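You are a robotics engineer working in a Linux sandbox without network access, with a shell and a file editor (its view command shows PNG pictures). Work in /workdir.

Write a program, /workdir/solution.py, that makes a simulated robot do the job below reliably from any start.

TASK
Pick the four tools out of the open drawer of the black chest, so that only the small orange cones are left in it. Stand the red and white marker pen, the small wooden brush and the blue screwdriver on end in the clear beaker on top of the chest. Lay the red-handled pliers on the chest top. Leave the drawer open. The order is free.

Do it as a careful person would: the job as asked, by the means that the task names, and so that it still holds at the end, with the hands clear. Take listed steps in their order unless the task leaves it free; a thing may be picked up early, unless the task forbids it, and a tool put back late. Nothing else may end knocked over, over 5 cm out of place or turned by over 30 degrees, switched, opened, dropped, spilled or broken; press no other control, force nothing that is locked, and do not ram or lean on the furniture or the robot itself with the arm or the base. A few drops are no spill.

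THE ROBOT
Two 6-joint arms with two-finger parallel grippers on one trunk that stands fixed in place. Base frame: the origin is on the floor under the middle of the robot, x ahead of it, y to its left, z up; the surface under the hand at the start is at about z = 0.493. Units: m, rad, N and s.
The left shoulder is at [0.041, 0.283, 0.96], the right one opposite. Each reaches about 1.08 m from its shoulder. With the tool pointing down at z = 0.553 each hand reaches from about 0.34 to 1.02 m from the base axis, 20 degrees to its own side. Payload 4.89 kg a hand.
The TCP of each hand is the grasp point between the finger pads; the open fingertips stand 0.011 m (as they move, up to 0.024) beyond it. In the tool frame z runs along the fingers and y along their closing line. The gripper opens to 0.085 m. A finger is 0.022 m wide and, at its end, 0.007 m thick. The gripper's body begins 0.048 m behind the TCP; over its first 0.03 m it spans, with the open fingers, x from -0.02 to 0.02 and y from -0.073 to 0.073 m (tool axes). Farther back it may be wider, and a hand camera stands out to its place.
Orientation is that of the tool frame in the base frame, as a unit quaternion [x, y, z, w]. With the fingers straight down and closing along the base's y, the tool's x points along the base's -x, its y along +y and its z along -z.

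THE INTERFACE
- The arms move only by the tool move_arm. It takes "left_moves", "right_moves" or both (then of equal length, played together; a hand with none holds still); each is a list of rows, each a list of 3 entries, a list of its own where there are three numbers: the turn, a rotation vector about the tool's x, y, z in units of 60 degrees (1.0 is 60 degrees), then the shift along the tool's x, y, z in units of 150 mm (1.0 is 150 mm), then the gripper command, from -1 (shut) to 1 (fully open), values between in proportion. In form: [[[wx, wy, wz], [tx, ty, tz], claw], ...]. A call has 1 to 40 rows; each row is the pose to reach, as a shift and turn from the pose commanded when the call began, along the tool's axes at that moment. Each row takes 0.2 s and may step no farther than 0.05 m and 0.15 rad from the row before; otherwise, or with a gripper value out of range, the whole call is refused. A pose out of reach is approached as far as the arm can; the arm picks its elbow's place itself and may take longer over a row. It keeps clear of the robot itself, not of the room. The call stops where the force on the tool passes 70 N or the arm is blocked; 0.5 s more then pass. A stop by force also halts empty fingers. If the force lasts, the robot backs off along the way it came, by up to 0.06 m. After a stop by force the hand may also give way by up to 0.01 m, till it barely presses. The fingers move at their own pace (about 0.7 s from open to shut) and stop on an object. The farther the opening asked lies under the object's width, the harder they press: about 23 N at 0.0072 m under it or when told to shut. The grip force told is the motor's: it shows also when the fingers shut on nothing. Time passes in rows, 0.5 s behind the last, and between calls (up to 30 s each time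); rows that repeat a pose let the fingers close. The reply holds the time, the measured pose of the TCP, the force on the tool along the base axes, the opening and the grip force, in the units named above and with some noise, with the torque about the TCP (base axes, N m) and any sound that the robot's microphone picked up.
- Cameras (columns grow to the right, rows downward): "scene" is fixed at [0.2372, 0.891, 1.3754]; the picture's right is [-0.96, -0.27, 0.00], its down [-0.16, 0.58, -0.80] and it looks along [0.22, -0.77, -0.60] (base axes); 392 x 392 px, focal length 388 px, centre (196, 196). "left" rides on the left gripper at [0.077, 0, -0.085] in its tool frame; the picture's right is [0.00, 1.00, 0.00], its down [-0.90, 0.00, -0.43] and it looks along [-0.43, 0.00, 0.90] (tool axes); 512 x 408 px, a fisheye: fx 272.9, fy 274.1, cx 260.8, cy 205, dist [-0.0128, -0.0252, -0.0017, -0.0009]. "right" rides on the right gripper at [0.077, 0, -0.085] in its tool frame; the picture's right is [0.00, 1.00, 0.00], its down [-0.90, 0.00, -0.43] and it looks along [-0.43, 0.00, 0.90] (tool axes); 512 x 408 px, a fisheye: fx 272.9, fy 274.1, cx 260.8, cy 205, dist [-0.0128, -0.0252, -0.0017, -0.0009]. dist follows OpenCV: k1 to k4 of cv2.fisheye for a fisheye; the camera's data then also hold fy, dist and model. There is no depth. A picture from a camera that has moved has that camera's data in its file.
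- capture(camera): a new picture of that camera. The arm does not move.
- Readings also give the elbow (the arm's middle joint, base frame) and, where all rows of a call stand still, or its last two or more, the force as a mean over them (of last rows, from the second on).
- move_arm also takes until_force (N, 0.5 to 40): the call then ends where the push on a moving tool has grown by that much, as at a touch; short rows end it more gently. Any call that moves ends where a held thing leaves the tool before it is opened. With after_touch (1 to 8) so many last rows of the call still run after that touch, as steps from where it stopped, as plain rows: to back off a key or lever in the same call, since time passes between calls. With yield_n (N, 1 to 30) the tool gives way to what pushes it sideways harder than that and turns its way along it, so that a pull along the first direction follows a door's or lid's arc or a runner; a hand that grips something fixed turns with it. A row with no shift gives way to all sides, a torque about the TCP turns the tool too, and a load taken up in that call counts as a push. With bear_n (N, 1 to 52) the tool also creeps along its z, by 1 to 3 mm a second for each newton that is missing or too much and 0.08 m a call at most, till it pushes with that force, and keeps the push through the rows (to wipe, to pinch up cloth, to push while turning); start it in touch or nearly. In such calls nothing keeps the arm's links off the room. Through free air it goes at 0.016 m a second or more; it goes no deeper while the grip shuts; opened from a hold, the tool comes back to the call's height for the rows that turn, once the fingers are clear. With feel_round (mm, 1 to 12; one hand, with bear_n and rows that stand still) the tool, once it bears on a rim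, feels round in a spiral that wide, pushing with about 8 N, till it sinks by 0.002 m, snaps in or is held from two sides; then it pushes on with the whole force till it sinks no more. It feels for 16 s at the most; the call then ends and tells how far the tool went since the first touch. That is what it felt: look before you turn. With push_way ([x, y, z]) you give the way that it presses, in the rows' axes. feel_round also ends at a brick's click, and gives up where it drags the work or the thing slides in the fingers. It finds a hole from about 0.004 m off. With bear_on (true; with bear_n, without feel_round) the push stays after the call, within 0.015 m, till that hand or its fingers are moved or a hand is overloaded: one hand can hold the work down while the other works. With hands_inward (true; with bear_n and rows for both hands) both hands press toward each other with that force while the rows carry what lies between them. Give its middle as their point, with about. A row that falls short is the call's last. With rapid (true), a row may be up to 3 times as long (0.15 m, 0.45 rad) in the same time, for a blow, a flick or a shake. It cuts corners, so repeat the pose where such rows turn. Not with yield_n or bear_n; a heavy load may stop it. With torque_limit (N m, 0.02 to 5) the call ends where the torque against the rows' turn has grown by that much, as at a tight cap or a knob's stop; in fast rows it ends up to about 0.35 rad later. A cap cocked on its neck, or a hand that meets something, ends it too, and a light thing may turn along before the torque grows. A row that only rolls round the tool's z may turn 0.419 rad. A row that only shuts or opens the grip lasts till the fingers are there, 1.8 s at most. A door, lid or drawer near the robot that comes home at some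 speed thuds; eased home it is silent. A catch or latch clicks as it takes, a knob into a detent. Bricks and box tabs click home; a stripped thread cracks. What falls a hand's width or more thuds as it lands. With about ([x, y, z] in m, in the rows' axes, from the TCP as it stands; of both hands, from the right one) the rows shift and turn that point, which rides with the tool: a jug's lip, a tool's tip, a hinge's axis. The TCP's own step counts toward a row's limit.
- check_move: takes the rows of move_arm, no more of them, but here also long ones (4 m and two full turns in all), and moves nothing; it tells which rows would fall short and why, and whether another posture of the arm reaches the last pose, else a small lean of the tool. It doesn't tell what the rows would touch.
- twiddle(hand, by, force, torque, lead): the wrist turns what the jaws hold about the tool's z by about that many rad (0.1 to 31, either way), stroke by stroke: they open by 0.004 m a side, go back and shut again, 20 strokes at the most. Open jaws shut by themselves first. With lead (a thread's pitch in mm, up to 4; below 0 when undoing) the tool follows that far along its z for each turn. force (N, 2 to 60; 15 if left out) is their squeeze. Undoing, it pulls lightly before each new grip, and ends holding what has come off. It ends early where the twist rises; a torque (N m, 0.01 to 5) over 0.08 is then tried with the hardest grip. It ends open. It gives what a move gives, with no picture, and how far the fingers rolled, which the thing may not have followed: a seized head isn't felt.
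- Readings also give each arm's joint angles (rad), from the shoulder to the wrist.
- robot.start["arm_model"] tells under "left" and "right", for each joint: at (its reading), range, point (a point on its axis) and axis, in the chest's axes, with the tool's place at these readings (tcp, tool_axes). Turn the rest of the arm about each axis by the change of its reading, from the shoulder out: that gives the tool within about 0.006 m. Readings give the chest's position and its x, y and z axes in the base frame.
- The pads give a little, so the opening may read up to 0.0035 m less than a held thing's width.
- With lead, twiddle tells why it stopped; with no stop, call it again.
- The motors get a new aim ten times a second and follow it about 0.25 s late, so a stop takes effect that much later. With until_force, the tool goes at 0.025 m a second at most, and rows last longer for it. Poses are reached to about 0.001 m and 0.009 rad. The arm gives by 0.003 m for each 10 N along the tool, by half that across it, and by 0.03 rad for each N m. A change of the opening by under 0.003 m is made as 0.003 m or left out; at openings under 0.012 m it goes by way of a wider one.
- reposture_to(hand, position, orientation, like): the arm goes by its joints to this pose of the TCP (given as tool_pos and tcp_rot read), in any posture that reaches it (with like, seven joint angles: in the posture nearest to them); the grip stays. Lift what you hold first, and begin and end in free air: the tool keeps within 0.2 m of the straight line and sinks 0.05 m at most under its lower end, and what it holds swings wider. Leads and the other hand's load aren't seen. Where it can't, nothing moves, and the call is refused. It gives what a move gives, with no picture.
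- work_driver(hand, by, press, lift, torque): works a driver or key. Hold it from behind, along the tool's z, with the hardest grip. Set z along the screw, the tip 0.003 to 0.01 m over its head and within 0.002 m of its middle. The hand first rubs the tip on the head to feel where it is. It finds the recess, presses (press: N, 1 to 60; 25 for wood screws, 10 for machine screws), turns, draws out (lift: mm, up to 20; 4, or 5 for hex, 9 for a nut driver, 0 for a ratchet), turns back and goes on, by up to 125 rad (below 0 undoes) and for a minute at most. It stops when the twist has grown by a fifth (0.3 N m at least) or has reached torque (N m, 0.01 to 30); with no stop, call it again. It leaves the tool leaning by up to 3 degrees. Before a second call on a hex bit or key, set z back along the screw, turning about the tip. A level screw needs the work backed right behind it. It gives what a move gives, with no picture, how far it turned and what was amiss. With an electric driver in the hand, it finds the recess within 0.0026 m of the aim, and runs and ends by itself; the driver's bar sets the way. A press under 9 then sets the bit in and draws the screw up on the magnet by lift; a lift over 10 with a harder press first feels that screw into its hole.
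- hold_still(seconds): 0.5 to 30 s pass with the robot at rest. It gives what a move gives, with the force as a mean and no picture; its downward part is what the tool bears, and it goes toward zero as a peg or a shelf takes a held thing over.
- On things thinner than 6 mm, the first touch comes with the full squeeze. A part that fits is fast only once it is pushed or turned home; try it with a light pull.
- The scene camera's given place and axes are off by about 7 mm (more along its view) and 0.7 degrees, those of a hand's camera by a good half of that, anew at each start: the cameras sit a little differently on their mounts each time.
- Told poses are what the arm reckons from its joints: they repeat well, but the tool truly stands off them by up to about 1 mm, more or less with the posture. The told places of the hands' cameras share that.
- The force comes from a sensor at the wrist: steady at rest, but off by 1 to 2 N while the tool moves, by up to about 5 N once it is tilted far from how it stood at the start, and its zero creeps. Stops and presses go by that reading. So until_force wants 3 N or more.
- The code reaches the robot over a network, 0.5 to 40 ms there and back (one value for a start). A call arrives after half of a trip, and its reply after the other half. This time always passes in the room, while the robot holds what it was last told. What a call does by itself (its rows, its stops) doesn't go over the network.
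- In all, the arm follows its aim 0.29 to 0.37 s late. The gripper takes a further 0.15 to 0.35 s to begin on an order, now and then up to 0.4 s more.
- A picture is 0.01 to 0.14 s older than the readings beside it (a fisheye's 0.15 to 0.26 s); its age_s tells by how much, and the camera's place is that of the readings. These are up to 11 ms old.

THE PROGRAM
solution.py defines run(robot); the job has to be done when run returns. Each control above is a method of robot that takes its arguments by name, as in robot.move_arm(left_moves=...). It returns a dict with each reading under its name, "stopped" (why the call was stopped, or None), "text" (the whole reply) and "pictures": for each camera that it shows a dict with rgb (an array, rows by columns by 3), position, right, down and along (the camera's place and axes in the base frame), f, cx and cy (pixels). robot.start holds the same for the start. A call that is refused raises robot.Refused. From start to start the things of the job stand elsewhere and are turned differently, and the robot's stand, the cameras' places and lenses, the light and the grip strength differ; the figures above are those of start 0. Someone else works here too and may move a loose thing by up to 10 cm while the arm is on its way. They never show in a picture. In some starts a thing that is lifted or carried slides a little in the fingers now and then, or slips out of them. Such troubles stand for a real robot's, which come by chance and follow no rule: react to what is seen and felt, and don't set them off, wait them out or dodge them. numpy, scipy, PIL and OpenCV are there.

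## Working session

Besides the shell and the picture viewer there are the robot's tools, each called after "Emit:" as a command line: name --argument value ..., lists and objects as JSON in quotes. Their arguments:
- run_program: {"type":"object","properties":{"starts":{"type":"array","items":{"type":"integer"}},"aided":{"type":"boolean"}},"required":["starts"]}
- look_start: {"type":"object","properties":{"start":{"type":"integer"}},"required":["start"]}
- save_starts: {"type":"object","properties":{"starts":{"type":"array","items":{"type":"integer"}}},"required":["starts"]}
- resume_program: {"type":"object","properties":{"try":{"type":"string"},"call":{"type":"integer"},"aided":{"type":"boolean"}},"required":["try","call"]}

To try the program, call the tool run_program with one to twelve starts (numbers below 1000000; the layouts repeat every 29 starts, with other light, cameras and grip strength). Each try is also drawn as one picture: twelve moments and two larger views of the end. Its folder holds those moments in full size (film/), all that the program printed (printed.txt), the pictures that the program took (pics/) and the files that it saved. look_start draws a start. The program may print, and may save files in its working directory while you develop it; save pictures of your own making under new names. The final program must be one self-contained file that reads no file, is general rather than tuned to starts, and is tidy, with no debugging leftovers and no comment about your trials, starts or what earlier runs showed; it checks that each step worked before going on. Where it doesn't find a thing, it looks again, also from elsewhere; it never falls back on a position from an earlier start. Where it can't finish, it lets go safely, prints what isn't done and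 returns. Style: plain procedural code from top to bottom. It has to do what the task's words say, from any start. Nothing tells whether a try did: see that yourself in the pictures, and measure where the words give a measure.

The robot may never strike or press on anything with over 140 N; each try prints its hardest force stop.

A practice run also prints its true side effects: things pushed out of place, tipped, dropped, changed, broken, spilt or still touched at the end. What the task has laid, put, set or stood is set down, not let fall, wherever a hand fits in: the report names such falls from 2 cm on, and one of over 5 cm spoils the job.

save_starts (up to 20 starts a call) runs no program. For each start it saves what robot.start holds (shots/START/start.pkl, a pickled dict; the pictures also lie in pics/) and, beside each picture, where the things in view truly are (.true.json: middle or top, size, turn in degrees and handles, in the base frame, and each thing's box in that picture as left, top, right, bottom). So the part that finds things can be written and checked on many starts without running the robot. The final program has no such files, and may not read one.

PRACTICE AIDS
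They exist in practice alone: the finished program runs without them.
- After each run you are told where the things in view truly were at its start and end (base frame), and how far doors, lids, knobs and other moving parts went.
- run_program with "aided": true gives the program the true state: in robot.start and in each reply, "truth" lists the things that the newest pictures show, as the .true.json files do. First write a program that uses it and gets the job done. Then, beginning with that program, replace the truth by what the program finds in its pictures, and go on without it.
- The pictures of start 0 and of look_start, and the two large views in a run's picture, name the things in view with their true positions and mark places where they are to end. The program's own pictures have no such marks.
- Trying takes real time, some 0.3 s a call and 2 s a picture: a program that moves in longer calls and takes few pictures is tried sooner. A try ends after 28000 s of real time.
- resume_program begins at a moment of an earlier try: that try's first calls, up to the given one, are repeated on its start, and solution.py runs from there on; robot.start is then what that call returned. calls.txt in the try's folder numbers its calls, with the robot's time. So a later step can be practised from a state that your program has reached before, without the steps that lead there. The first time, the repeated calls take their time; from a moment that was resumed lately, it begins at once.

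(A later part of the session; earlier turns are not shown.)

View /workdir/v/m.png

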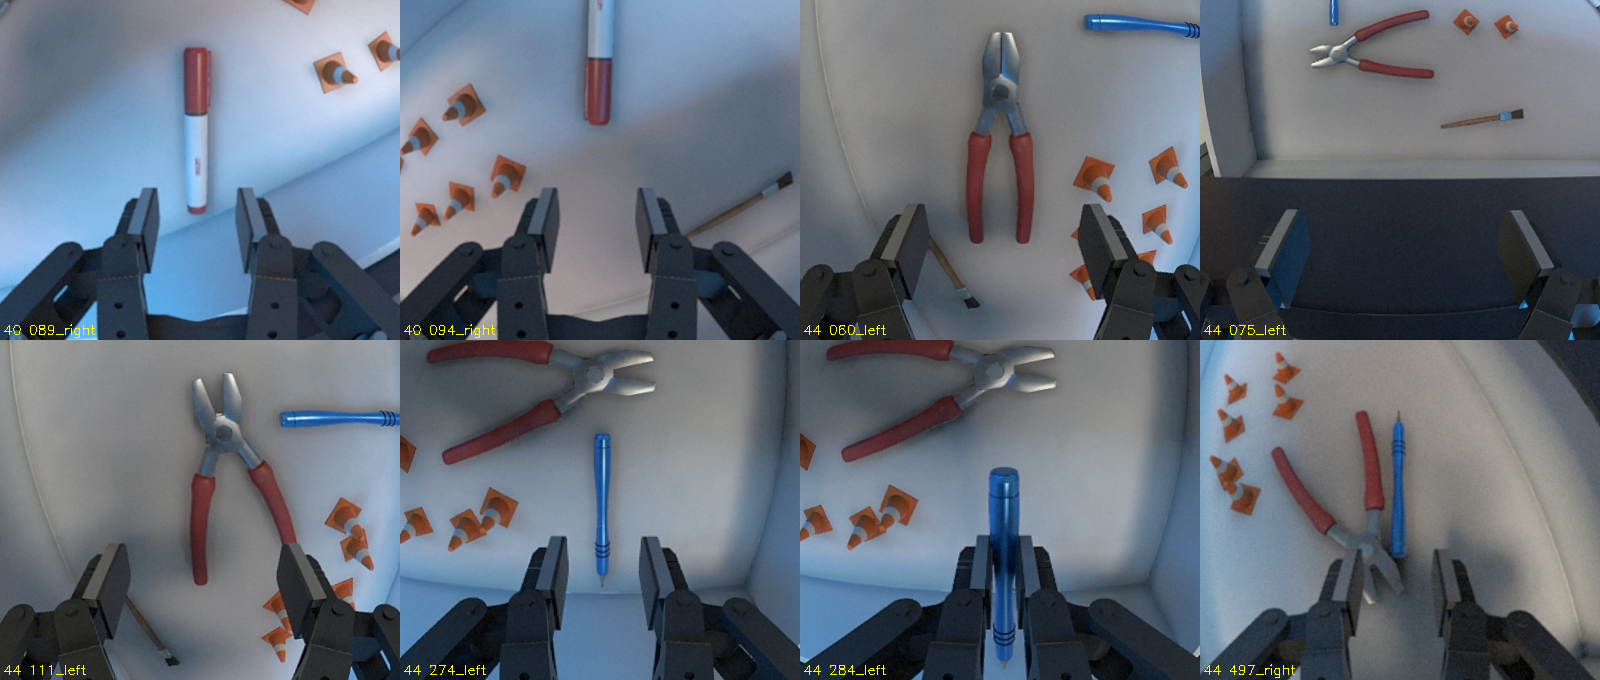

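```bash
cd /workdir && wc -l parts/*.py && cat parts/1_head.py parts/1z_log.py
```

```text
  139 parts/1_head.py
   21 parts/1z_log.py
  328 parts/2_arm.py
   85 parts/3_see.py
  210 parts/3b_things.py
  151 parts/4_look.py
  268 parts/5_plan.py
  209 parts/6_act.py
   51 parts/9_run.py
   33 parts/x_collect.py
   54 parts/x_drag.py
   65 parts/x_drop.py
 1614 total
"""Clear four tools out of an open drawer: three stand in a beaker, the pliers lie on the chest top.

The program finds the chest, calibrates the hand cameras on the cones, and then works on one tool at a
time: look, plan against a model of the hand and the furniture, act, and check by grip and by sight.
"""
import functools
import itertools
from types import SimpleNamespace as Record

import cv2
import numpy as np
from scipy import fft
from scipy.ndimage import map_coordinates
from scipy.optimize import least_squares, minimize
from scipy.spatial.transform import Rotation

UP = np.array([0.0, 0.0, 1.0])
HANDS = ("right", "left")
CELL = 0.001
GLARE = 0.004  # by so much the white drawer looks wider than it is from the start pose

# The furniture, in m. Its frame has the origin under the middle of the chest top and x into the chest.
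FLOOR, TOP = 0.493, 0.820
WALL_TOP, PANEL_TOP, OPENING_TOP = 0.602, 0.634, 0.638
CHEST_FRONT, DRAWER_SIDE, DRAWER_DEPTH, DRAWER_WALL = -0.215, 0.593, 0.352, 0.016
ROOM_BOXES = [
    ((-0.217, -0.650, 0.636), (0.220, 0.650, 0.800)),    # upper drawer
    ((-0.228, -0.650, 0.795), (0.220, 0.650, 0.805)),    # edge of the chest top
    ((-0.259, -0.095, 0.700), (-0.210, 0.095, 0.735)),   # upper drawer's handle
    ((-0.245, -1.200, 0.000), (0.260, -0.662, 1.115)),   # cabinet
    ((0.030, -0.268, 0.940), (0.130, 0.720, 1.560)),     # monitor
    ((-0.035, -0.025, 0.800), (0.200, 0.460, 0.832)),    # monitor's foot
    ((0.230, -2.000, 0.000), (0.400, 2.000, 2.500)),     # wall behind
    ((-2.000, 0.700, 0.000), (0.400, 0.900, 2.500)),     # wall to the left
]
BEAKER_RADIUS, BEAKER_BORE, BEAKER_RIM, BEAKER_BOTTOM, STOOD_TOP = 0.0345, 0.032, 0.914, 0.824, 0.963

# The things seen from above, as strips (u0, v0, width0, u1, v1, width1, colour), in mm, with u along the
# thing. Colours are relative to the white drawer floor.
RED, STEEL, WHITE = (0.88, 0.34, 0.34), (0.75, 0.88, 0.98), (1.22, 1.18, 1.10)
BLUE, WOOD, BLACK, ORANGE = (0.22, 0.52, 0.92), (0.68, 0.54, 0.44), (0.28, 0.25, 0.23), (1.05, 0.42, 0.28)
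PLIERS_HALF = [(-85, 20.5, 12, -45, 20, 13, RED), (-45, 20, 13, -10, 17.5, 13, RED),
               (-10, 17.5, 13, 17, 14, 14, RED), (17, 13, 9, 33, 7, 9, STEEL)]
SHAPES = {
    "cone": [(-14, 0, 28, 14, 0, 28, ORANGE), (-6, 0, 12, 6, 0, 12, (1.0, 0.58, 0.46))],
    "pliers": PLIERS_HALF + [(a, -b, c, d, -e, f, g) for a, b, c, d, e, f, g in PLIERS_HALF]
    + [(33, 0, 24, 66, 0, 24, STEEL), (66, 0, 24, 86, 0, 9, STEEL)],
    "marker": [(-69, 0, 16, -61, 0, 16, RED), (-61, 0, 16, 17, 0, 16, WHITE), (17, 0, 18.5, 68, 0, 18.5, RED)],
    "screwdriver": [(-69, 0, 12, -45, 0, 12.5, BLUE), (-45, 0, 12.5, -4, 0, 8.5, BLUE), (-4, 0, 8.5, 18, 0, 12, BLUE),
                    (18, 0, 12, 32, 0, 12, (0.25, 0.42, 0.68)), (32, 0, 12, 53, 0, 11, (0.38, 0.58, 0.92)),
                    (53, 0, 7, 60, 0, 5, (1.2, 1.1, 1.0)), (60, 0, 2, 69, 0, 2, (0.8, 0.75, 0.7))],
    "brush": [(-65, 0, 3.5, -20, 0, 8, WOOD), (-20, 0, 8, 24, 0, 7, WOOD), (24, 0, 10, 44, 0, 12, (0.65, 0.8, 0.9)),
              (44, 0, 12, 65, 0, 14, BLACK)],
}
COLOURED_MIDDLE = {"pliers": -34, "marker": 42, "screwdriver": -8}
COLOUR_AXES = np.float32([[0.33, 1.4, 0.0], [0.33, -1.4, 1.2], [0.33, 0.0, -1.2]])
THICKNESS = {"cone": 0.005, "pliers": 0.017, "marker": 0.018, "screwdriver": 0.012, "brush": 0.008}
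CONE_HEIGHT, PLIERS_PIVOT = 0.039, 0.049
LEAST_SCORE = {"cone": 0.8, "pliers": 0.7, "marker": 0.68, "screwdriver": 0.75, "brush": 0.76}
# Where to take each tool (u in m): anywhere that carries it, and near the end that stays up in the beaker.
CARRY_SPOTS = {"pliers": (0.005, -0.015), "marker": (0.0, -0.025, -0.05, 0.04, 0.055),
               "screwdriver": (0.02, -0.03, 0.04, -0.048), "brush": (0.005, -0.018, 0.034, -0.04)}
STAND_SPOTS = {"marker": (-0.054,), "screwdriver": (-0.050,), "brush": (0.054,)}
DRAW_SPOTS = {"marker": (0.0, -0.03), "screwdriver": (0.02, -0.045), "brush": (0.034, -0.015)}
TOOLS = ("pliers", "marker", "screwdriver", "brush")

# The arms and hands.
UPPER_ARM, FOREARM, WRIST_OFFSET, WRIST_LINK, HAND_LENGTH = 0.425, 0.392, 0.134, 0.100, 0.242
FULL_OPENING, FINGER_HALF_WIDTH = 0.085, 0.011
FINGER_GAP, RELEASE = 0.0006, 0.010
CAMERA_PLACE = np.array([0.077, 0.0, -0.085])
CAMERA_AXES = np.array([[0.0, -0.903, -0.430], [1.0, 0.0, 0.0], [0.0, -0.430, 0.903]])

world = Record()


class Trouble(Exception):
    """A step did not work out; the caller looks again and tries anew."""


# ---------------------------------------------------------------- geometry

def unit(v):
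    return v / np.maximum(np.linalg.norm(v, axis=-1, keepdims=True), 1e-12)


def heading(yaw):
    return np.stack([np.cos(yaw), np.sin(yaw), np.zeros_like(yaw)], -1)


def angle_between(one, other):
    return np.abs((one - other + np.pi) % (2 * np.pi) - np.pi)


def turn(axis, angle):
    return Rotation.from_rotvec(np.asarray(axis, float) * angle).as_matrix()


def orient(yaw, pitch=0.0):
    """Hand with its camera side toward yaw, the fingers swung from straight down toward that side by pitch."""
    side = heading(np.asarray(yaw, float))
    x, z = side * np.cos(pitch) + UP * np.sin(pitch), side * np.sin(pitch) - UP * np.cos(pitch)
    return np.stack([x, np.cross(z, x), z], -1)


def from_chest(points, chest=None):
    x, y, yaw, _ = world.chest if chest is None else chest
    return np.asarray(points, float) @ turn(UP, yaw).T + [x, y, 0.0]


def to_chest(points):
    x, y, yaw, _ = world.chest
    return (np.asarray(points, float) - [x, y, 0.0]) @ turn(UP, yaw)


def drawer_span():
    """The inner faces of the drawer's front and back wall, along the chest's x."""
    front = world.chest[3] + DRAWER_WALL
    return front, front + DRAWER_DEPTH


def extent(surface):
    """The low and high corner of the drawer's floor or of the chest top, in the chest's frame."""
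    front, back = drawer_span()
    return np.array([(front, -DRAWER_SIDE), (back, DRAWER_SIDE)] if surface == FLOOR else [(-0.22, -0.64), (0.2, 0.64)])


def project(picture, points):
    """Pixels of base-frame points; those outside the lens's field land far off the picture."""
    local = (np.asarray(points, float) - picture.position) @ picture.axes
    radius = np.maximum(np.hypot(local[..., 0], local[..., 1]), 1e-9)
    angle = np.arctan2(radius, local[..., 2])
    k1, k2, k3, k4 = picture.dist
    square = angle * angle
    bent = angle * (1 + square * (k1 + square * (k2 + square * (k3 + square * k4))))
    scale = np.where(angle < 1.02, bent, 100.0) / radius
    return local[..., :2] * scale[..., None] * picture.focal + picture.centre


def log(*words):
    with open("log.txt", "a") as file:
        print(*words, file=file)


def truth_note(hand, reply):
    import json
    grip = world.held.get(hand)
    place, frame = pose_of(hand)
    with open("snaps.jsonl", "a") as file:
        print(json.dumps(dict(hand=hand, opening=opening_of(hand), place=place.tolist(), frame=frame.tolist(), truth=reply.get("truth"),
              chest=world.chest.tolist(), beaker=None if world.beaker is None else world.beaker.tolist(), stood=world.stood, time=reply.get("time"),
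              grip=grip and [grip.name, grip.spot, grip.facing, round(np.degrees(grip.pitch))]), default=str), file=file)
    for t in reply.get("truth") or []:
        if grip and grip.name in t["name"]:
            d = (np.array(t["centre"]) - place) @ frame - grip.middle
            across = np.cross([0, 1, 0], grip.along)
            return f"inhand along {d @ grip.along * 1000:.0f} y {d[1] * 1000:.0f} across {d @ across * 1000:.0f} tilt {t['tilt']}"
    return ""
```

```bash
cd /workdir && cat parts/2_arm.py
```

```text
# ---------------------------------------------------------------- the arm's shape and its clearance

def finger_reach(opening):
    """How far the fingertips stand beyond the TCP; they swing on links."""
    return np.sqrt(0.0575 ** 2 - (opening / 2 - 0.0057) ** 2) - 0.033


@functools.lru_cache(maxsize=256)
def hand_spheres(opening):
    """The hand as spheres (x, y, z, radius) in the tool frame, and how many of the first are finger pads."""
    half, tip = opening / 2, finger_reach(opening)
    pads, rest = [], []
    for side in (-1, 1):
        pads += [(x, side * (half + 0.0035), tip - 0.0035, 0.0036) for x in (-0.008, -0.003, 0.003, 0.008)]
        pads += [(x, side * (half + 0.006), tip - back, 0.0064)
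                 for x in (-0.005, 0.005) for back in (0.010, 0.020, 0.031)]
        joint = np.array([half + 0.022, tip - 0.046])
        crank = np.array([0.059, -0.062 - 0.27 * opening])
        for y, z in np.linspace(joint, crank, 5):
            rest += [(x, side * y, z, 0.009) for x in (-0.006, 0.006)]
        for y, z in np.linspace([half + 0.008, tip - 0.044], [0.013, -0.070], 3):
            rest += [(x, side * y, z, 0.008) for x in (-0.012, 0.012)]
    rest += [(0.0, y, -0.068, 0.021) for y in (-0.02, 0.0, 0.02)]
    rest += [(0.027 * np.cos(a), 0.027 * np.sin(a), -0.100, 0.012) for a in np.arange(8) * np.pi / 4]
    rest += [(0.0, 0.0, -back, 0.040) for back in np.arange(0.125, 0.20, 0.018)]
    rest += [(0.0, 0.0, -back, 0.044) for back in (0.215, 0.24, 0.262)]
    rest += [(-0.044, y, -back, 0.014) for y in (-0.008, 0.008) for back in (0.086, 0.110)]
    rest += [(0.050, 0.0, -0.110, 0.013), (0.080, 0.0, -0.095, 0.024)]
    return np.array(pads + rest), len(pads)


def wrist_frame(hand, places, pointing):
    """For TCP places and finger directions: the wrist's middle, the arm plane's normal, the wrist link's way."""
    wrist = places - HAND_LENGTH * pointing
    out = wrist - world.base[hand]
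    offset = WRIST_OFFSET if hand == "right" else -WRIST_OFFSET
    swing = np.arctan2(out[:, 1], out[:, 0]) - np.arcsin(offset / np.maximum(np.hypot(out[:, 0], out[:, 1]), 0.14))
    normal = np.stack([-np.sin(swing), np.cos(swing), 0 * swing], 1)
    return wrist, normal, unit(np.cross(pointing, normal)), offset


def twist_of(hand, places, frames):
    """The angle of the last joint."""
    _, _, link, _ = wrist_frame(hand, places, frames[:, :, 2])
    return np.arctan2((link * frames[:, :, 1]).sum(1), -(link * frames[:, :, 0]).sum(1))


def frames_of(hand, places, pointing, twist):
    _, _, link, _ = wrist_frame(hand, places, pointing)
    x = -link * np.cos(twist)[:, None] - np.cross(pointing, link) * np.sin(twist)[:, None]
    return np.stack([x, np.cross(pointing, x), pointing], 2)


def posture(hand, places, frames):
    """Whether the arm reaches each pose with its elbow up, and its links as sphere middles and radii."""
    pointing, base = frames[:, :, 2], world.base[hand]
    wrist, normal, link, offset = wrist_frame(hand, places, pointing)
    ahead = np.cross(normal, UP)
    knee = wrist - WRIST_LINK * link
    forearm_end = knee - offset * normal
    out, rise = ((forearm_end - base) * ahead).sum(1), forearm_end[:, 2] - base[2]
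    cosine = (out ** 2 + rise ** 2 - UPPER_ARM ** 2 - FOREARM ** 2) / (2 * UPPER_ARM * FOREARM)
    bend = np.arccos(np.clip(cosine, -1, 1))
    lift = np.arctan2(out, rise) - np.arctan2(FOREARM * np.sin(bend), UPPER_ARM + FOREARM * np.cos(bend))
    nod = lift + bend + np.arctan2(link[:, 2], (link * ahead).sum(1))
    elbow = base + UPPER_ARM * (np.sin(lift)[:, None] * ahead + np.cos(lift)[:, None] * UP)
    reached = ((bend > 0.25) & (bend < 2.7) & (lift < 1.85) & (nod > -1.0) & (nod < 4.2) & (out > 0.15)
               & (np.abs((normal * pointing).sum(1)) < 0.92) & (np.abs(twist_of(hand, places, frames)) < 2.95))
    links = [(wrist, knee, 3, 0.045), (knee, forearm_end, 4, 0.050), (forearm_end, elbow, 9, 0.046),
             (elbow, elbow + offset * normal, 3, 0.065)]
    middles = np.concatenate([np.linspace(a, b, n, axis=1) for a, b, n, _ in links], 1)
    return reached, middles, np.concatenate([np.full(n, r) for _, _, n, r in links])


@functools.lru_cache(maxsize=None)
def outline(name):
    """A thing as a chain of discs (u, v, radius) in m."""
    discs = []
    for u0, v0, w0, u1, v1, w1, _ in SHAPES[name]:
        inset = min((w0 + w1) / 8, (u1 - u0) / 2)
        discs += list(np.linspace((u0 + inset, v0, w0 / 2), (u1 - inset, v1, w1 / 2), 2 + int((u1 - u0) / 12)))
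    return np.array(discs) / 1000


def splay(u, v, spread):
    """How far a point of the pliers' handles moves outward when they stand open by this slope."""
    return np.sign(v) * spread * np.maximum(PLIERS_PIVOT - u, 0)


def lay_out(thing, points):
    """Base-frame places of points (u, v) of a lying thing, at its middle height."""
    u, v = np.asarray(points, float)[..., :1], np.asarray(points, float)[..., 1:2]
    return thing.place + u * heading(thing.yaw) + (v + splay(u, v, thing.spread)) * heading(thing.yaw + np.pi / 2)


def posts(without=()):
    """The loose things as upright cylinders (x, y, radius, top)."""
    rows = [(9.0, 9.0, 0.0, 0.0)]
    for cone in world.cones:
        rows += [(*cone.place[:2], 0.021, FLOOR + 0.005), (*cone.place[:2], 0.012, FLOOR + CONE_HEIGHT)]
    for name, thing in world.lying.items():
        if name not in without:
            discs = outline(name)
            top = thing.place[2] + THICKNESS[name] / 2
            rows += [(x, y, r, top) for (x, y, _), r in zip(lay_out(thing, discs), discs[:, 2])]
    if world.beaker is not None and "beaker" not in without:
        rows.append((*world.beaker[:2], 0.048, STOOD_TOP) if world.stood else (*world.beaker[:2], 0.04, BEAKER_RIM))
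    return np.array(rows)


def furniture():
    """Boxes (low corner, high corner) in the chest's frame. The first two are the surfaces that things lie on."""
    front, back = drawer_span()
    side, wall = DRAWER_SIDE, DRAWER_WALL
    return np.array([
        ((front, -side, 0.0), (back, side, FLOOR)),
        ((-0.226, -0.65, 0.80), (0.22, 0.65, TOP)),
        ((front - wall - 0.019, -0.65, 0.0), (front - wall, 0.65, PANEL_TOP)),
        ((front - wall, -side, 0.0), (front, side, WALL_TOP)),
        ((back, -side, 0.0), (0.22, side, OPENING_TOP)),
        ((front - wall, -side - wall, 0.0), (back, -side, WALL_TOP)),
        ((front - wall, side, 0.0), (back, side + wall, WALL_TOP)),
    ] + ROOM_BOXES)


def box_gaps(points, boxes):
    beyond = np.maximum(boxes[:, 0] - points[..., None, :], points[..., None, :] - boxes[:, 1])
    return np.linalg.norm(np.maximum(beyond, 0), axis=-1) + np.minimum(beyond.max(-1), 0)


def post_gaps(points, columns):
    aside = np.hypot(points[..., 0, None] - columns[:, 0], points[..., 1, None] - columns[:, 1]) - columns[:, 2]
    above = points[..., 2, None] - columns[:, 3]
    return np.hypot(np.maximum(aside, 0), np.maximum(above, 0)) + np.minimum(np.maximum(aside, above), 0)


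def parking(hand):
    """The pose, high up and aside, in which a hand waits while the other works."""
    base = world.base[hand]
    return np.array([base[0] + 0.40, base[1] * 1.15, base[2] + 0.2]), orient(np.pi)


def clearance(hand, places, frames, opening, without=(), load=None, touching=False):
    """The least gap between the arm (with its load's spheres) and all else, for each pose; -1 if out of reach.

    With touching, the finger pads and the load may meet the surface under them."""
    places, frames = np.reshape(places, (-1, 3)), np.reshape(frames, (-1, 3, 3))
    spheres, low = hand_spheres(opening)
    if load is not None:
        spheres, low = np.vstack([load, spheres]), low + len(load)
    boxes, columns = furniture().astype(np.float32), posts(without).astype(np.float32)
    other = HANDS[hand == "right"]
    other_place, other_frame = parking(other)
    _, other_links, _ = posture(other, other_place[None], other_frame[None])
    other_arm = np.vstack([other_links[0], other_place - np.outer([0.0, 0.08, 0.16], other_frame[:, 2])])
    reached, links, link_radii = posture(hand, places, frames)
    result = np.full(len(places), -1.0)
    radii = np.concatenate([spheres[:, 3], link_radii])
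    for chunk in np.array_split(np.flatnonzero(reached), 1 + reached.sum() // 200):
        parts = places[chunk, None] + spheres[:, :3] @ frames[chunk].transpose(0, 2, 1)
        points = np.concatenate([parts, links[chunk]], 1)
        gaps = box_gaps(to_chest(points).astype(np.float32), boxes)
        if touching:
            gaps[:, :low, :2] = 1.0
        gaps = np.minimum(gaps.min(2), post_gaps(points.astype(np.float32), columns).min(2))
        outer = np.concatenate([parts[:, -1:], places[chunk, None], links[chunk]], 1)
        to_other = np.linalg.norm(outer[:, :, None] - other_arm, axis=-1).min((1, 2)) - 0.16
        to_self = np.linalg.norm(outer[:, :2, None] - links[chunk, None, 6:16], axis=-1).min((1, 2)) - 0.09
        result[chunk] = np.minimum((gaps - radii).min(1), np.minimum(to_other, to_self))
    return result


# ---------------------------------------------------------------- moving

def pose_of(hand):
    return np.array(world.reading[hand + "_tool_pos"]), Rotation.from_quat(world.reading[hand + "_tcp_rot"]).as_matrix()


def opening_of(hand):
    return world.reading[hand + "_gripper_width"]


def bulk_of(hand):
    """The hand's present opening, and the spheres of what it holds or None."""
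    held = world.held.get(hand)
    return round(max(opening_of(hand), world.asked[hand]), 3), held.spheres if held else None


def follow(hand, places, frames, **options):
    """Send the poses as rows. Returns why the robot stopped early, or None."""
    claw = float(np.clip(2 * world.asked[hand] / FULL_OPENING - 1, -1, 1))
    first = 0
    while first < len(places):
        here, frame = pose_of(hand)
        rows = []
        for place, goal in zip(places[first:first + 40], frames[first:first + 40]):
            swing = Rotation.from_matrix(frame.T @ goal).as_rotvec()
            if rows and np.linalg.norm(swing) > 2.8:
                break
            rows.append([(swing / (np.pi / 3)).tolist(), ((place - here) @ frame / 0.15).tolist(), claw])
        first += len(rows)
        world.reading = world.robot.move_arm(**{hand + "_moves": rows}, **options)
        log('   ', hand, len(rows), options, 't', round(world.reading['time']), np.round(pose_of(hand)[0], 4), np.round(world.reading[hand + '_ft_force'], 1), round(opening_of(hand), 4), str(world.reading['stopped'])[:200 if 'changed by as much' not in str(world.reading['stopped']) else 18])
        if world.reading["stopped"]:
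            if hand in world.held and "left the tool" in world.reading["stopped"]:
                world.held[hand].slipped = True
            return world.reading["stopped"]
        if np.linalg.norm(pose_of(hand)[0] - places[first - 1]) > 0.008:
            return "fell short"
    return None


def stretch(hand, start, end, step, turn_step):
    """Poses along a straight line, with the last joint turning evenly; start and end are (place, pointing, twist)."""
    angle = np.arccos(np.clip(start[1] @ end[1], -1, 1)) + abs(end[2] - start[2])
    count = int(np.ceil(max(np.linalg.norm(end[0] - start[0]) / step, angle / turn_step, 1e-6)))
    share = np.arange(1, count + 1) / count
    places = start[0] + np.outer(share, end[0] - start[0])
    pointing = unit(start[1] + np.outer(share, end[1] - start[1]))
    return places, frames_of(hand, places, pointing, start[2] + share * (end[2] - start[2]))


def route(hand, stations, step, turn_step):
    legs = [stretch(hand, a, b, step, turn_step) for a, b in zip(stations, stations[1:])]
    return np.vstack([leg[0] for leg in legs]), np.vstack([leg[1] for leg in legs])


def station(hand, place, frame):
    return np.asarray(place, float), frame[:, 2], twist_of(hand, np.reshape(place, (1, 3)), frame[None])[0]


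def slide(hand, place, frame=None, step=0.01, **options):
    """A short straight move in rows of the given length."""
    here, own = pose_of(hand)
    swing = Rotation.from_matrix(own.T @ (own if frame is None else frame)).as_rotvec()
    count = int(np.ceil(max(np.linalg.norm(place - here) / step, np.linalg.norm(swing) / min(8 * step, 0.1), 1e-6)))
    share = np.arange(1, count + 1) / count
    frames = own @ Rotation.from_rotvec(np.outer(share, swing)).as_matrix()
    return follow(hand, here + np.outer(share, place - here), frames, **options)


def set_opening(hand, opening):
    world.asked[hand] = opening
    place, frame = pose_of(hand)
    return follow(hand, [place] * 4, [frame] * 4)


def ways_between(start, end):
    """Lists of stations from start to end: straight, or by way of higher places and the lane over the drawer."""
    def raised(stop, height, in_lane, upright):
        local = to_chest(stop[0])
        place = from_chest([drawer_span()[0] + 0.14 if in_lane else local[0], local[1], max(height, local[2])])
        return place, -UP if upright else stop[1], stop[2]

    yield [start, end]
    for height in (0.56, 0.60, 0.68, 0.76, 0.88, 1.0, 1.08, 1.2):
        for lanes in itertools.product((False, True), repeat=2):
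            for upright in (False, True):
                yield [start, raised(start, height, lanes[0], upright), raised(end, height, lanes[1], upright), end]
            leave, arrive = raised(start, height, lanes[0], False), raised(end, height, lanes[1], False)
            yield [start, leave, (leave[0], end[1], end[2]), arrive, end]
            yield [start, leave, (arrive[0], start[1], start[2]), arrive, end]
            corner = from_chest([to_chest(arrive[0])[0], to_chest(leave[0])[1], arrive[0][2]])
            yield [start, leave, (corner, end[1], end[2]), arrive, end]


def carrying_risk(points):
    """A cost for a load's way over the cones, beside the furniture, or low near the beaker."""
    local = to_chest(points)
    risky = (local[:, 0] < drawer_span()[0] + 0.03) | (np.abs(local[:, 1]) > DRAWER_SIDE)
    for cone in world.cones:
        risky |= np.linalg.norm(points[:, :2] - cone.place[:2], axis=1) < 0.06 + 0.15 * (points[:, 2] - FLOOR)
    risky |= (np.linalg.norm(points[:, :2] - world.beaker[:2], axis=1) < 0.15) & (points[:, 2] < STOOD_TOP)
    return 0.1 * risky.sum()


def plan_travel(hand, place, frame):
    """The shortest way that keeps well clear, or None."""
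    opening, load = bulk_of(hand)
    here, own = pose_of(hand)
    start, end = station(hand, here, own), station(hand, place, frame)
    ends = clearance(hand, [here, place], [own, frame], opening, load=load)
    if ends[1] < 0:
        return None
    ways = []
    for stations in ways_between(start, end):
        places, frames = route(hand, stations, 0.025, 0.15)
        cost = 0.025 * len(places)
        if load is not None:
            cost += np.mean([carrying_risk(places + frames @ point) for point in load[[0, -1], :3]])
        ways.append((cost, stations, places, frames))
    ways.sort(key=lambda way: way[0])
    for margin in (0.025, 0.010):
        for _, stations, places, frames in ways:
            needed = np.minimum.reduce([np.full(len(places), margin),
                                        ends[0] - 0.002 + 0.1 * np.linalg.norm(places - here, axis=1),
                                        ends[1] - 0.002 + 0.1 * np.linalg.norm(places - place, axis=1)])
            if (clearance(hand, places[::4], frames[::4], opening, load=load) >= needed[::4]).all() \
                    and (clearance(hand, places, frames, opening, load=load) >= needed).all():
                return stations
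    return None


def travel(hand, place, frame, opening=None):
    """Go to a pose through free air; the fingers narrow before the way or widen after it."""
    if opening is not None and opening < world.asked[hand] - 0.002:
        set_opening(hand, opening)
    stations = plan_travel(hand, place, frame)
    if stations is None:
        raise Trouble(f"no free way for the {hand} hand")
    stopped = follow(hand, *route(hand, stations, *((0.02, 0.07) if hand in world.held else (0.03, 0.09))))
    if stopped:
        raise Trouble(f"the {hand} hand stopped on its way: {stopped}")
    if opening is not None and opening > world.asked[hand] + 0.002:
        set_opening(hand, opening)


def park(hand):
    if np.linalg.norm(pose_of(hand)[0] - parking(hand)[0]) > 0.02:
        travel(hand, *parking(hand))


def bring(hand, place, frame, opening=None):
    park(HANDS[hand == "right"])
    world.active = hand
    travel(hand, place, frame, opening)
```

```bash
cd /workdir && cat parts/3_see.py parts/3b_things.py
```

```text
# ---------------------------------------------------------------- seeing

def as_picture(hand, data, opening):
    """A hand's picture with its camera, and a mask of the pixels that the hand and its load leave clear."""
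    picture = Record(hand=hand, rgb=data["rgb"], dist=data["dist"], told_position=np.array(data["position"]),
                     told_axes=np.stack([data["right"], data["down"], data["along"]], 1),
                     focal=np.array([data["f"], data["fy"]]), centre=np.array([data["cx"], data["cy"]]))
    remount(picture, world.mount[hand])
    spheres, _ = hand_spheres(round(opening, 3))
    fingers = uncovered(picture, spheres[spheres[:, 2] > -0.07], 4 if world.mount[hand].any() else 12)
    load = uncovered(picture, world.held[hand].spheres if hand in world.held else np.zeros((0, 4)), 6)
    picture.clear = np.pad((np.minimum.accumulate(fingers) & load)[3:-3, 3:-3], 3)
    return picture


def uncovered(picture, spheres, margin):
    """Which pixels lie more than a margin away from these spheres of the tool frame."""
    points = picture.told_position + (spheres[:, :3] - CAMERA_PLACE) @ CAMERA_AXES @ picture.told_axes.T
    radii = margin + 1.1 * picture.focal[0] * spheres[:, 3] / np.linalg.norm(points - picture.position, axis=1)
    mask = np.ones(picture.rgb.shape[:2], np.uint8)
    for (column, row), radius in zip(project(picture, points), radii):
        cv2.circle(mask, (int(column), int(row)), int(radius), 0, -1)
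    return mask


def remount(picture, mount):
    """Apply the camera's mounting error (a shift and a turn in its own axes) to its told pose."""
    picture.position = picture.told_position + picture.told_axes @ mount[:3]
    picture.axes = picture.told_axes @ turn(mount[3:], 1.0)
    return picture


def snap(hand):
    """A picture from a hand at rest; pictures lag behind the readings."""
    world.reading = world.robot.hold_still(seconds=0.5)
    reply = world.robot.capture(camera=hand)
    log('    snap', hand, round(opening_of(hand), 4), truth_note(hand, reply))
    return as_picture(hand, reply["pictures"][hand], opening_of(hand))


def in_view(picture, pixels):
    cells = np.clip(pixels, 0, np.array(picture.clear.shape[::-1]) - 1).astype(int)
    return picture.clear[cells[..., 1], cells[..., 0]] > 0


def sample(image, pixels):
    return map_coordinates(image, [pixels[..., 1], pixels[..., 0]], order=1, mode="nearest")


def chest_contrast(chest, pictures, gap):
    """How well the borders of the white drawer lie on edges in the pictures: front, back and sides."""
    along, across = np.linspace(-0.58, 0.58, 40), np.linspace(chest[3] + 0.02, CHEST_FRONT - 0.06, 12)
    total = np.zeros(3)
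    for picture in pictures:
        before_panel = picture.position[0] < chest[0] + chest[3]
        edges = [(0, [(chest[3], y, PANEL_TOP if before_panel else WALL_TOP) for y in along], (gap, 0, 0)),
                 (1, [(CHEST_FRONT + GLARE, y, OPENING_TOP) for y in along], (-gap, 0, 0))]
        edges += [(2, [(x, side * (DRAWER_SIDE + DRAWER_WALL), WALL_TOP) for x in across], (0, -side * gap, 0))
                  for side in (-1, 1)]
        for kind, points, inward in edges:
            pixels = project(picture, from_chest([np.add(points, inward), np.subtract(points, inward)], chest))
            inside, outside = sample(picture.whiteness, pixels)
            seen = in_view(picture, pixels).all(0)
            total[kind] += (np.tanh(inside - outside) * seen).mean()
    return total


def find_chest(pictures, guess=None):
    """The chest's x, y and yaw, and where the drawer's front panel is along the chest's x."""
    for picture in pictures:
        picture.whiteness = np.log(cv2.GaussianBlur(picture.rgb.astype(np.float32), (0, 0), 0.8).min(2) + 12)
    if guess is None:
        pulled_out = CHEST_FRONT - 0.322
        grid = [(x, y, 0.0, pulled_out) for x in np.arange(0.7, 1.3, 0.01) for y in (0.0, 0.3)]
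        guess = max(grid, key=lambda chest: chest_contrast(chest, pictures, 0.012)[:2].prod()
                    * (chest_contrast(chest, pictures, 0.012)[0] > 0))
        grid = [(guess[0], y, 0.0, pulled_out) for y in np.arange(-0.3, 0.7, 0.006)]
        guess = max(grid, key=lambda chest: chest_contrast(chest, pictures, 0.012).sum())
    for gap in (0.010, 0.004):
        simplex = np.vstack([guess, guess + np.eye(4) * gap])
        guess = minimize(lambda chest: -chest_contrast(chest, pictures, gap).sum(), guess, method="Nelder-Mead",
                         options=dict(initial_simplex=simplex, xatol=2e-4, fatol=1e-3)).x
    return guess, chest_contrast(guess, pictures, 0.010)


def plan_view(picture, height, low, high):
    """The picture laid flat on a level plane at 1 mm a cell, rows along the chest's x; and which cells it sees."""
    local = np.stack(np.meshgrid(np.arange(low[0], high[0], CELL), np.arange(low[1], high[1], CELL), height,
                                 indexing="ij"), -1)[:, :, 0]
    pixels = project(picture, from_chest(local)).astype(np.float32)
    image = cv2.remap(picture.rgb, pixels[..., 0], pixels[..., 1], cv2.INTER_LINEAR, borderMode=cv2.BORDER_REPLICATE)
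    eye = to_chest(picture.position)
    rays = local[::4, ::4] - eye + 1e-9
    hidden = np.zeros(rays.shape[:2], bool)
    for corner, far_corner in furniture()[2:]:
        a, b = (corner - eye) / rays, (far_corner - eye) / rays
        enters, leaves = np.minimum(a, b).max(-1), np.maximum(a, b).min(-1)
        hidden |= (enters < leaves) & (leaves > 0) & (enters < 1 - 0.03 / (eye[2] - height))
    hidden = hidden.repeat(4, 0).repeat(4, 1)[:len(image), :image.shape[1]]
    return image, in_view(picture, pixels) & ~hidden


def contrast_view(picture, surface):
    """A plan view of a surface: three layers of its difference from the bare surface, and one of what is seen."""
    eye, height = to_chest(picture.position), surface + 0.005
    sight = 1.4 * (eye[2] - surface)
    low, high = extent(surface)
    low, high = np.maximum(low - 0.03, (-9, eye[1] - sight)), np.minimum(high + 0.03, (9, eye[1] + sight))
    image, seen = plan_view(picture, height, low, high)
    bare = cv2.medianBlur(image, 75).astype(np.float32)
    contrast = np.clip((image - bare) / (bare + 4), -1, 0.4) @ COLOUR_AXES
    layers = np.dstack([contrast, np.ones_like(seen)]) * seen[..., None]
    return Record(layers=layers.astype(np.float32), low=low, eye=eye, height=height, surface=surface)


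@functools.lru_cache(maxsize=None)
def pattern_of(name, yaw, spread, step):
    """A thing's contrast and its shadow's on a grid of step mm, and the weight of each cell.

    The marker's cap counts for less, so that its pale barrel decides which way it lies."""
    half = (24 if name == "cone" else 96) // step
    x, y = np.mgrid[-half:half + 1, -half:half + 1] * step
    u, v = x * np.cos(yaw) + y * np.sin(yaw), y * np.cos(yaw) - x * np.sin(yaw)
    distances = []
    for u0, v0, w0, u1, v1, w1, _ in SHAPES[name]:
        share = np.clip((u - u0) / (u1 - u0), 0, 1)
        middle = v0 + share * (v1 - v0) + splay(u * CELL, v0, spread) / CELL
        aside = np.abs(v - middle) - (w0 + share * (w1 - w0)) / 2
        distances.append(np.maximum(aside, np.maximum(u0 - u, u - u1)))
    outside = np.maximum(np.min(distances, 0), 0)
    contrast = np.dstack([-9 * THICKNESS[name] * np.exp(-outside / 6) * (outside < 6)] * 3)
    for strip, distance in zip(SHAPES[name], distances):
        contrast += np.clip(0.5 - distance / 2, 0, 1)[..., None] * (np.array(strip[6]) - 1 - contrast)
    weight = (outside < 6) * (np.interp(u, (-58, -54, 12, 16), (1.5, 1, 1, 0.25)) if name == "marker" else 1)
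    return (contrast @ COLOUR_AXES).astype(np.float32), weight.astype(np.float32), u, v


def rough_matches(name, view, count):
    """The best few (row, column, yaw, spread) at which a thing's pattern fits a contrast view."""
    step = 3
    layers = cv2.GaussianBlur(view.layers, (0, 0), 1.0)[::step, ::step]
    rows, columns = layers.shape[:2]
    half = len(pattern_of(name, 0.0, 0.0, step)[0]) // 2
    size = [fft.next_fast_len(n + 2 * half, True) for n in (rows, columns)]
    spectra = fft.rfft2([*layers.transpose(2, 0, 1), (layers[..., :3] ** 2).sum(2)], size)
    yaws = np.radians(np.arange(0, 90, 22.5) if name == "cone" else np.arange(0, 360, 6))
    variants = list(itertools.product(yaws, (0.0, 0.1, 0.2) if name == "pliers" else (0.0,)))
    scores = []
    for variant in variants:
        pattern, weight, _, _ = pattern_of(name, *variant, step)
        own = (pattern ** 2).sum(2) * weight
        kernels = np.float32([*pattern.transpose(2, 0, 1) * weight, 0.6 * own, weight])[:, ::-1, ::-1]
        products = spectra * fft.rfft2(kernels, size)
        sums = fft.irfft2([products[:3].sum(0), products[3:].sum(0)], size)[:, half:half + rows, half:half + columns]
        scores.append(2 * sums[0] / (sums[1] + 0.4 * own.sum()))
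    best, which = np.max(scores, 0), np.argmax(scores, 0)
    matches = []
    while len(matches) < count and best.max() > 0.35:
        row, column = np.unravel_index(best.argmax(), best.shape)
        matches.append((row * step, column * step, *variants[which[row, column]]))
        cv2.circle(best, (int(column), int(row)), 30 // step, 0, -1)
    return matches


def fine_match(name, view, guess):
    """Fit a thing's pattern closely, either way round; the score is 1 for a perfect likeness."""
    pattern, weight, u, v = pattern_of(name, 0.0, 0.0, 1)
    u, v, pattern, weight = u[weight > 0][None], v[weight > 0][None], pattern[weight > 0], weight[weight > 0]
    own = (pattern ** 2).sum(1) * weight

    def likeness(pose):
        row, column, yaw, spread = pose / scale
        aside = v + splay(u * CELL, v, spread * (name == "pliers")) / CELL
        there = cv2.remap(view.layers, np.float32(column + u * np.sin(yaw) + aside * np.cos(yaw)),
                          np.float32(row + u * np.cos(yaw) - aside * np.sin(yaw)), cv2.INTER_LINEAR)[0]
        contrast, seen = there[:, :3], there[:, 3]
        score = 2 * weight @ (contrast * pattern).sum(1) / (weight @ (contrast ** 2).sum(1) + own @ seen + 1e-3)
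        return score * (0.7 + 0.3 * seen.mean()) - 0.01 * abs(spread), seen.mean()

    scale = np.array([1, 1, 50, 80])
    firsts = [guess * scale]
    if name in COLOURED_MIDDLE:
        shift = 2 * COLOURED_MIDDLE[name] * heading(guess[2])
        firsts.append((guess + np.array([shift[0], shift[1], np.pi, 0.0])) * scale)
    fits = [minimize(lambda pose: -likeness(pose)[0], first, method="Nelder-Mead",
                     options=dict(initial_simplex=np.vstack([first, first + 2 * np.eye(4)]), xatol=0.05))
            for first in firsts]
    best = min(fits, key=lambda fit: fit.fun).x
    row, column, yaw, spread = best / scale
    ray = np.array([view.low[0] + row * CELL, view.low[1] + column * CELL, view.height]) - view.eye
    place = from_chest(view.eye + ray * (view.surface + THICKNESS[name] / 2 - view.eye[2]) / ray[2])
    score, share = likeness(best)
    return Record(name=name, place=place, yaw=yaw + world.chest[2], spread=max(spread, 0.0) * (name == "pliers"),
                  surface=view.surface, score=score, seen=share, steepness=-unit(ray)[2])


def cell_of(view, thing):
    return (*(to_chest(thing.place)[:2] - view.low) / CELL, thing.yaw - world.chest[2], thing.spread)


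def overlap(one, other):
    discs, others = outline(one.name), outline(other.name)
    apart = np.linalg.norm(lay_out(one, discs)[:, None, :2] - lay_out(other, others)[None, :, :2], axis=2)
    return (apart < discs[:, 2, None] + others[:, 2] - 0.005).sum() > 2


def spot(picture, surface=FLOOR, expected=()):
    """The tools and cones that a picture shows lying on a surface."""
    view = contrast_view(picture, surface)
    candidates = [fine_match(name, view, guess) for name in SHAPES if name not in world.done
                  for guess in rough_matches(name, view, 8 if name == "cone" else 3)]
    candidates += [fine_match(thing.name, view, cell_of(view, thing)) for thing in expected]
    things = []
    for thing in sorted(candidates, key=lambda thing: 0.15 * (thing.name == "cone") - thing.score):
        taken = any(overlap(thing, other) or thing.name == other.name != "cone" for other in things)
        on_cone = thing.name != "cone" and any(overlap(thing, cone) for cone in world.cones)
        if thing.score > LEAST_SCORE[thing.name] and thing.seen > 0.8 and not (taken or on_cone):
            things.append(thing)
    return things


def fit_mount(pictures, cones):
    """The camera's mounting error, and the cones' places, that make all its pictures of the cones agree."""
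    sightings = []
    for picture in pictures:
        view = contrast_view(picture, FLOOR)
        for index, cone in enumerate(cones):
            seen = fine_match("cone", view, cell_of(view, cone))
            if seen.steepness > 0.85 and seen.score > 0.7 and seen.seen > 0.99:
                sightings.append((picture, index, project(picture, seen.place)))
    if len(sightings) < 10:
        return None
    first = np.concatenate([world.mount[pictures[0].hand]] + [cone.place[:2] for cone in cones])

    def misfit(values):
        for picture in pictures:
            remount(picture, values[:6])
        errors = [project(picture, [*values[6 + 2 * i:8 + 2 * i], cones[i].place[2]]) - pixel
                  for picture, i, pixel in sightings]
        return np.concatenate(errors + [values[:6] / np.repeat([0.006, 0.01], 3), (values - first)[6:] / 0.05])

    fit = least_squares(misfit, first, loss="soft_l1", f_scale=0.5, x_scale=0.003)
    error = np.median(np.abs(misfit(fit.x)[:2 * len(sightings)]))
    return Record(mount=fit.x[:6], places=fit.x[6:].reshape(-1, 2), error=error, count=len(sightings))


def rim_scores(picture, low, high):
    """For each place on the chest top, how much a thin ring at the height of the beaker's rim stands out."""
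    border = int(BEAKER_RADIUS / CELL) + 2
    image, seen = plan_view(picture, BEAKER_RIM, low - border * CELL, high + border * CELL)
    width = max(0.0011, 1.1 * np.linalg.norm(from_chest([*(low + high) / 2, BEAKER_RIM]) - picture.position)
                / picture.focal[0]) / CELL
    image = cv2.GaussianBlur(np.log(image.astype(np.float32) + 20), (0, 0), width)
    xx, xy, yy = [cv2.Sobel(image, -1, dx, dy) * seen[..., None] * width ** 2 for dx, dy in ((0, 2), (1, 1), (2, 0))]
    rows, columns = image.shape[0] - 2 * border, image.shape[1] - 2 * border
    total = np.zeros((rows, columns), np.float32)
    angles = np.linspace(0, np.pi, 32, endpoint=False)
    for angle in angles:
        c, s = float(np.cos(angle)), float(np.sin(angle))
        across, along = c * c * xx + 2 * c * s * xy + s * s * yy, s * s * xx - 2 * c * s * xy + c * c * yy
        ridge = np.tanh((np.abs(across) - 1.5 * np.abs(along)).mean(2) / 0.15)
        for side in (-BEAKER_RADIUS / CELL, BEAKER_RADIUS / CELL):
            shift = np.float32([[1, 0, -border - side * s], [0, 1, -border - side * c]])
            total += cv2.warpAffine(ridge, shift, (columns, rows))
    return total / (2 * len(angles))


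def body_scores(picture, low, high):
    """For each place on the chest top, how much the outline of a pale upright cylinder stands out."""
    centres = from_chest(np.stack(np.meshgrid(np.arange(low[0], high[0], 2 * CELL),
                                              np.arange(low[1], high[1], 2 * CELL), 0.0, indexing="ij"), -1))
    away = centres - picture.position
    flank = np.repeat(np.arccos(-np.minimum(BEAKER_RADIUS / np.hypot(away[..., 0], away[..., 1]), 0.9)), 6, 2)
    arc = np.linspace(-1, 1, 5) + 0 * flank[..., :1]
    outward = heading(np.arctan2(away[..., 1], away[..., 0]) + np.concatenate([flank, -flank, arc + np.pi, arc], 2))
    heights = np.concatenate([np.linspace(TOP + 0.006, BEAKER_RIM - 0.018, 6)] * 2 + [[TOP] * 5, [BEAKER_RIM] * 5])
    red = np.log(cv2.GaussianBlur(picture.rgb[..., 0].astype(np.float32), (0, 0), 0.8) + 20)
    inside, outside = [project(picture, centres + radius * outward + np.outer(heights, UP)) for radius in (0.03, 0.037)]
    seen = in_view(picture, inside) & in_view(picture, outside)
    steps = np.tanh((sample(red, inside) - sample(red, outside)) / 0.15) * seen
    return (steps.sum(2) / np.maximum(seen.sum(2), 0.7 * len(heights))).astype(np.float32)


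def spot_beaker(picture, middle, reach):
    """The middle of the beaker's rim within reach of a place, its score, and the best score elsewhere."""
    middle, (low, high) = to_chest(middle)[:2], extent(TOP)
    low, high = np.maximum(middle - reach, low + 0.015), np.minimum(middle + reach, high)
    scores = 0.5 * cv2.GaussianBlur(rim_scores(picture, low, high), (0, 0), 0.7)
    scores += 0.3 * cv2.resize(body_scores(picture, low, high), scores.shape[::-1])
    row, column = np.unravel_index(scores.argmax(), scores.shape)
    best = scores[row, column]
    cv2.circle(scores, (int(column), int(row)), 20, 0, -1)
    return from_chest([low[0] + row * CELL, low[1] + column * CELL, BEAKER_RIM]), best, scores.max()
```

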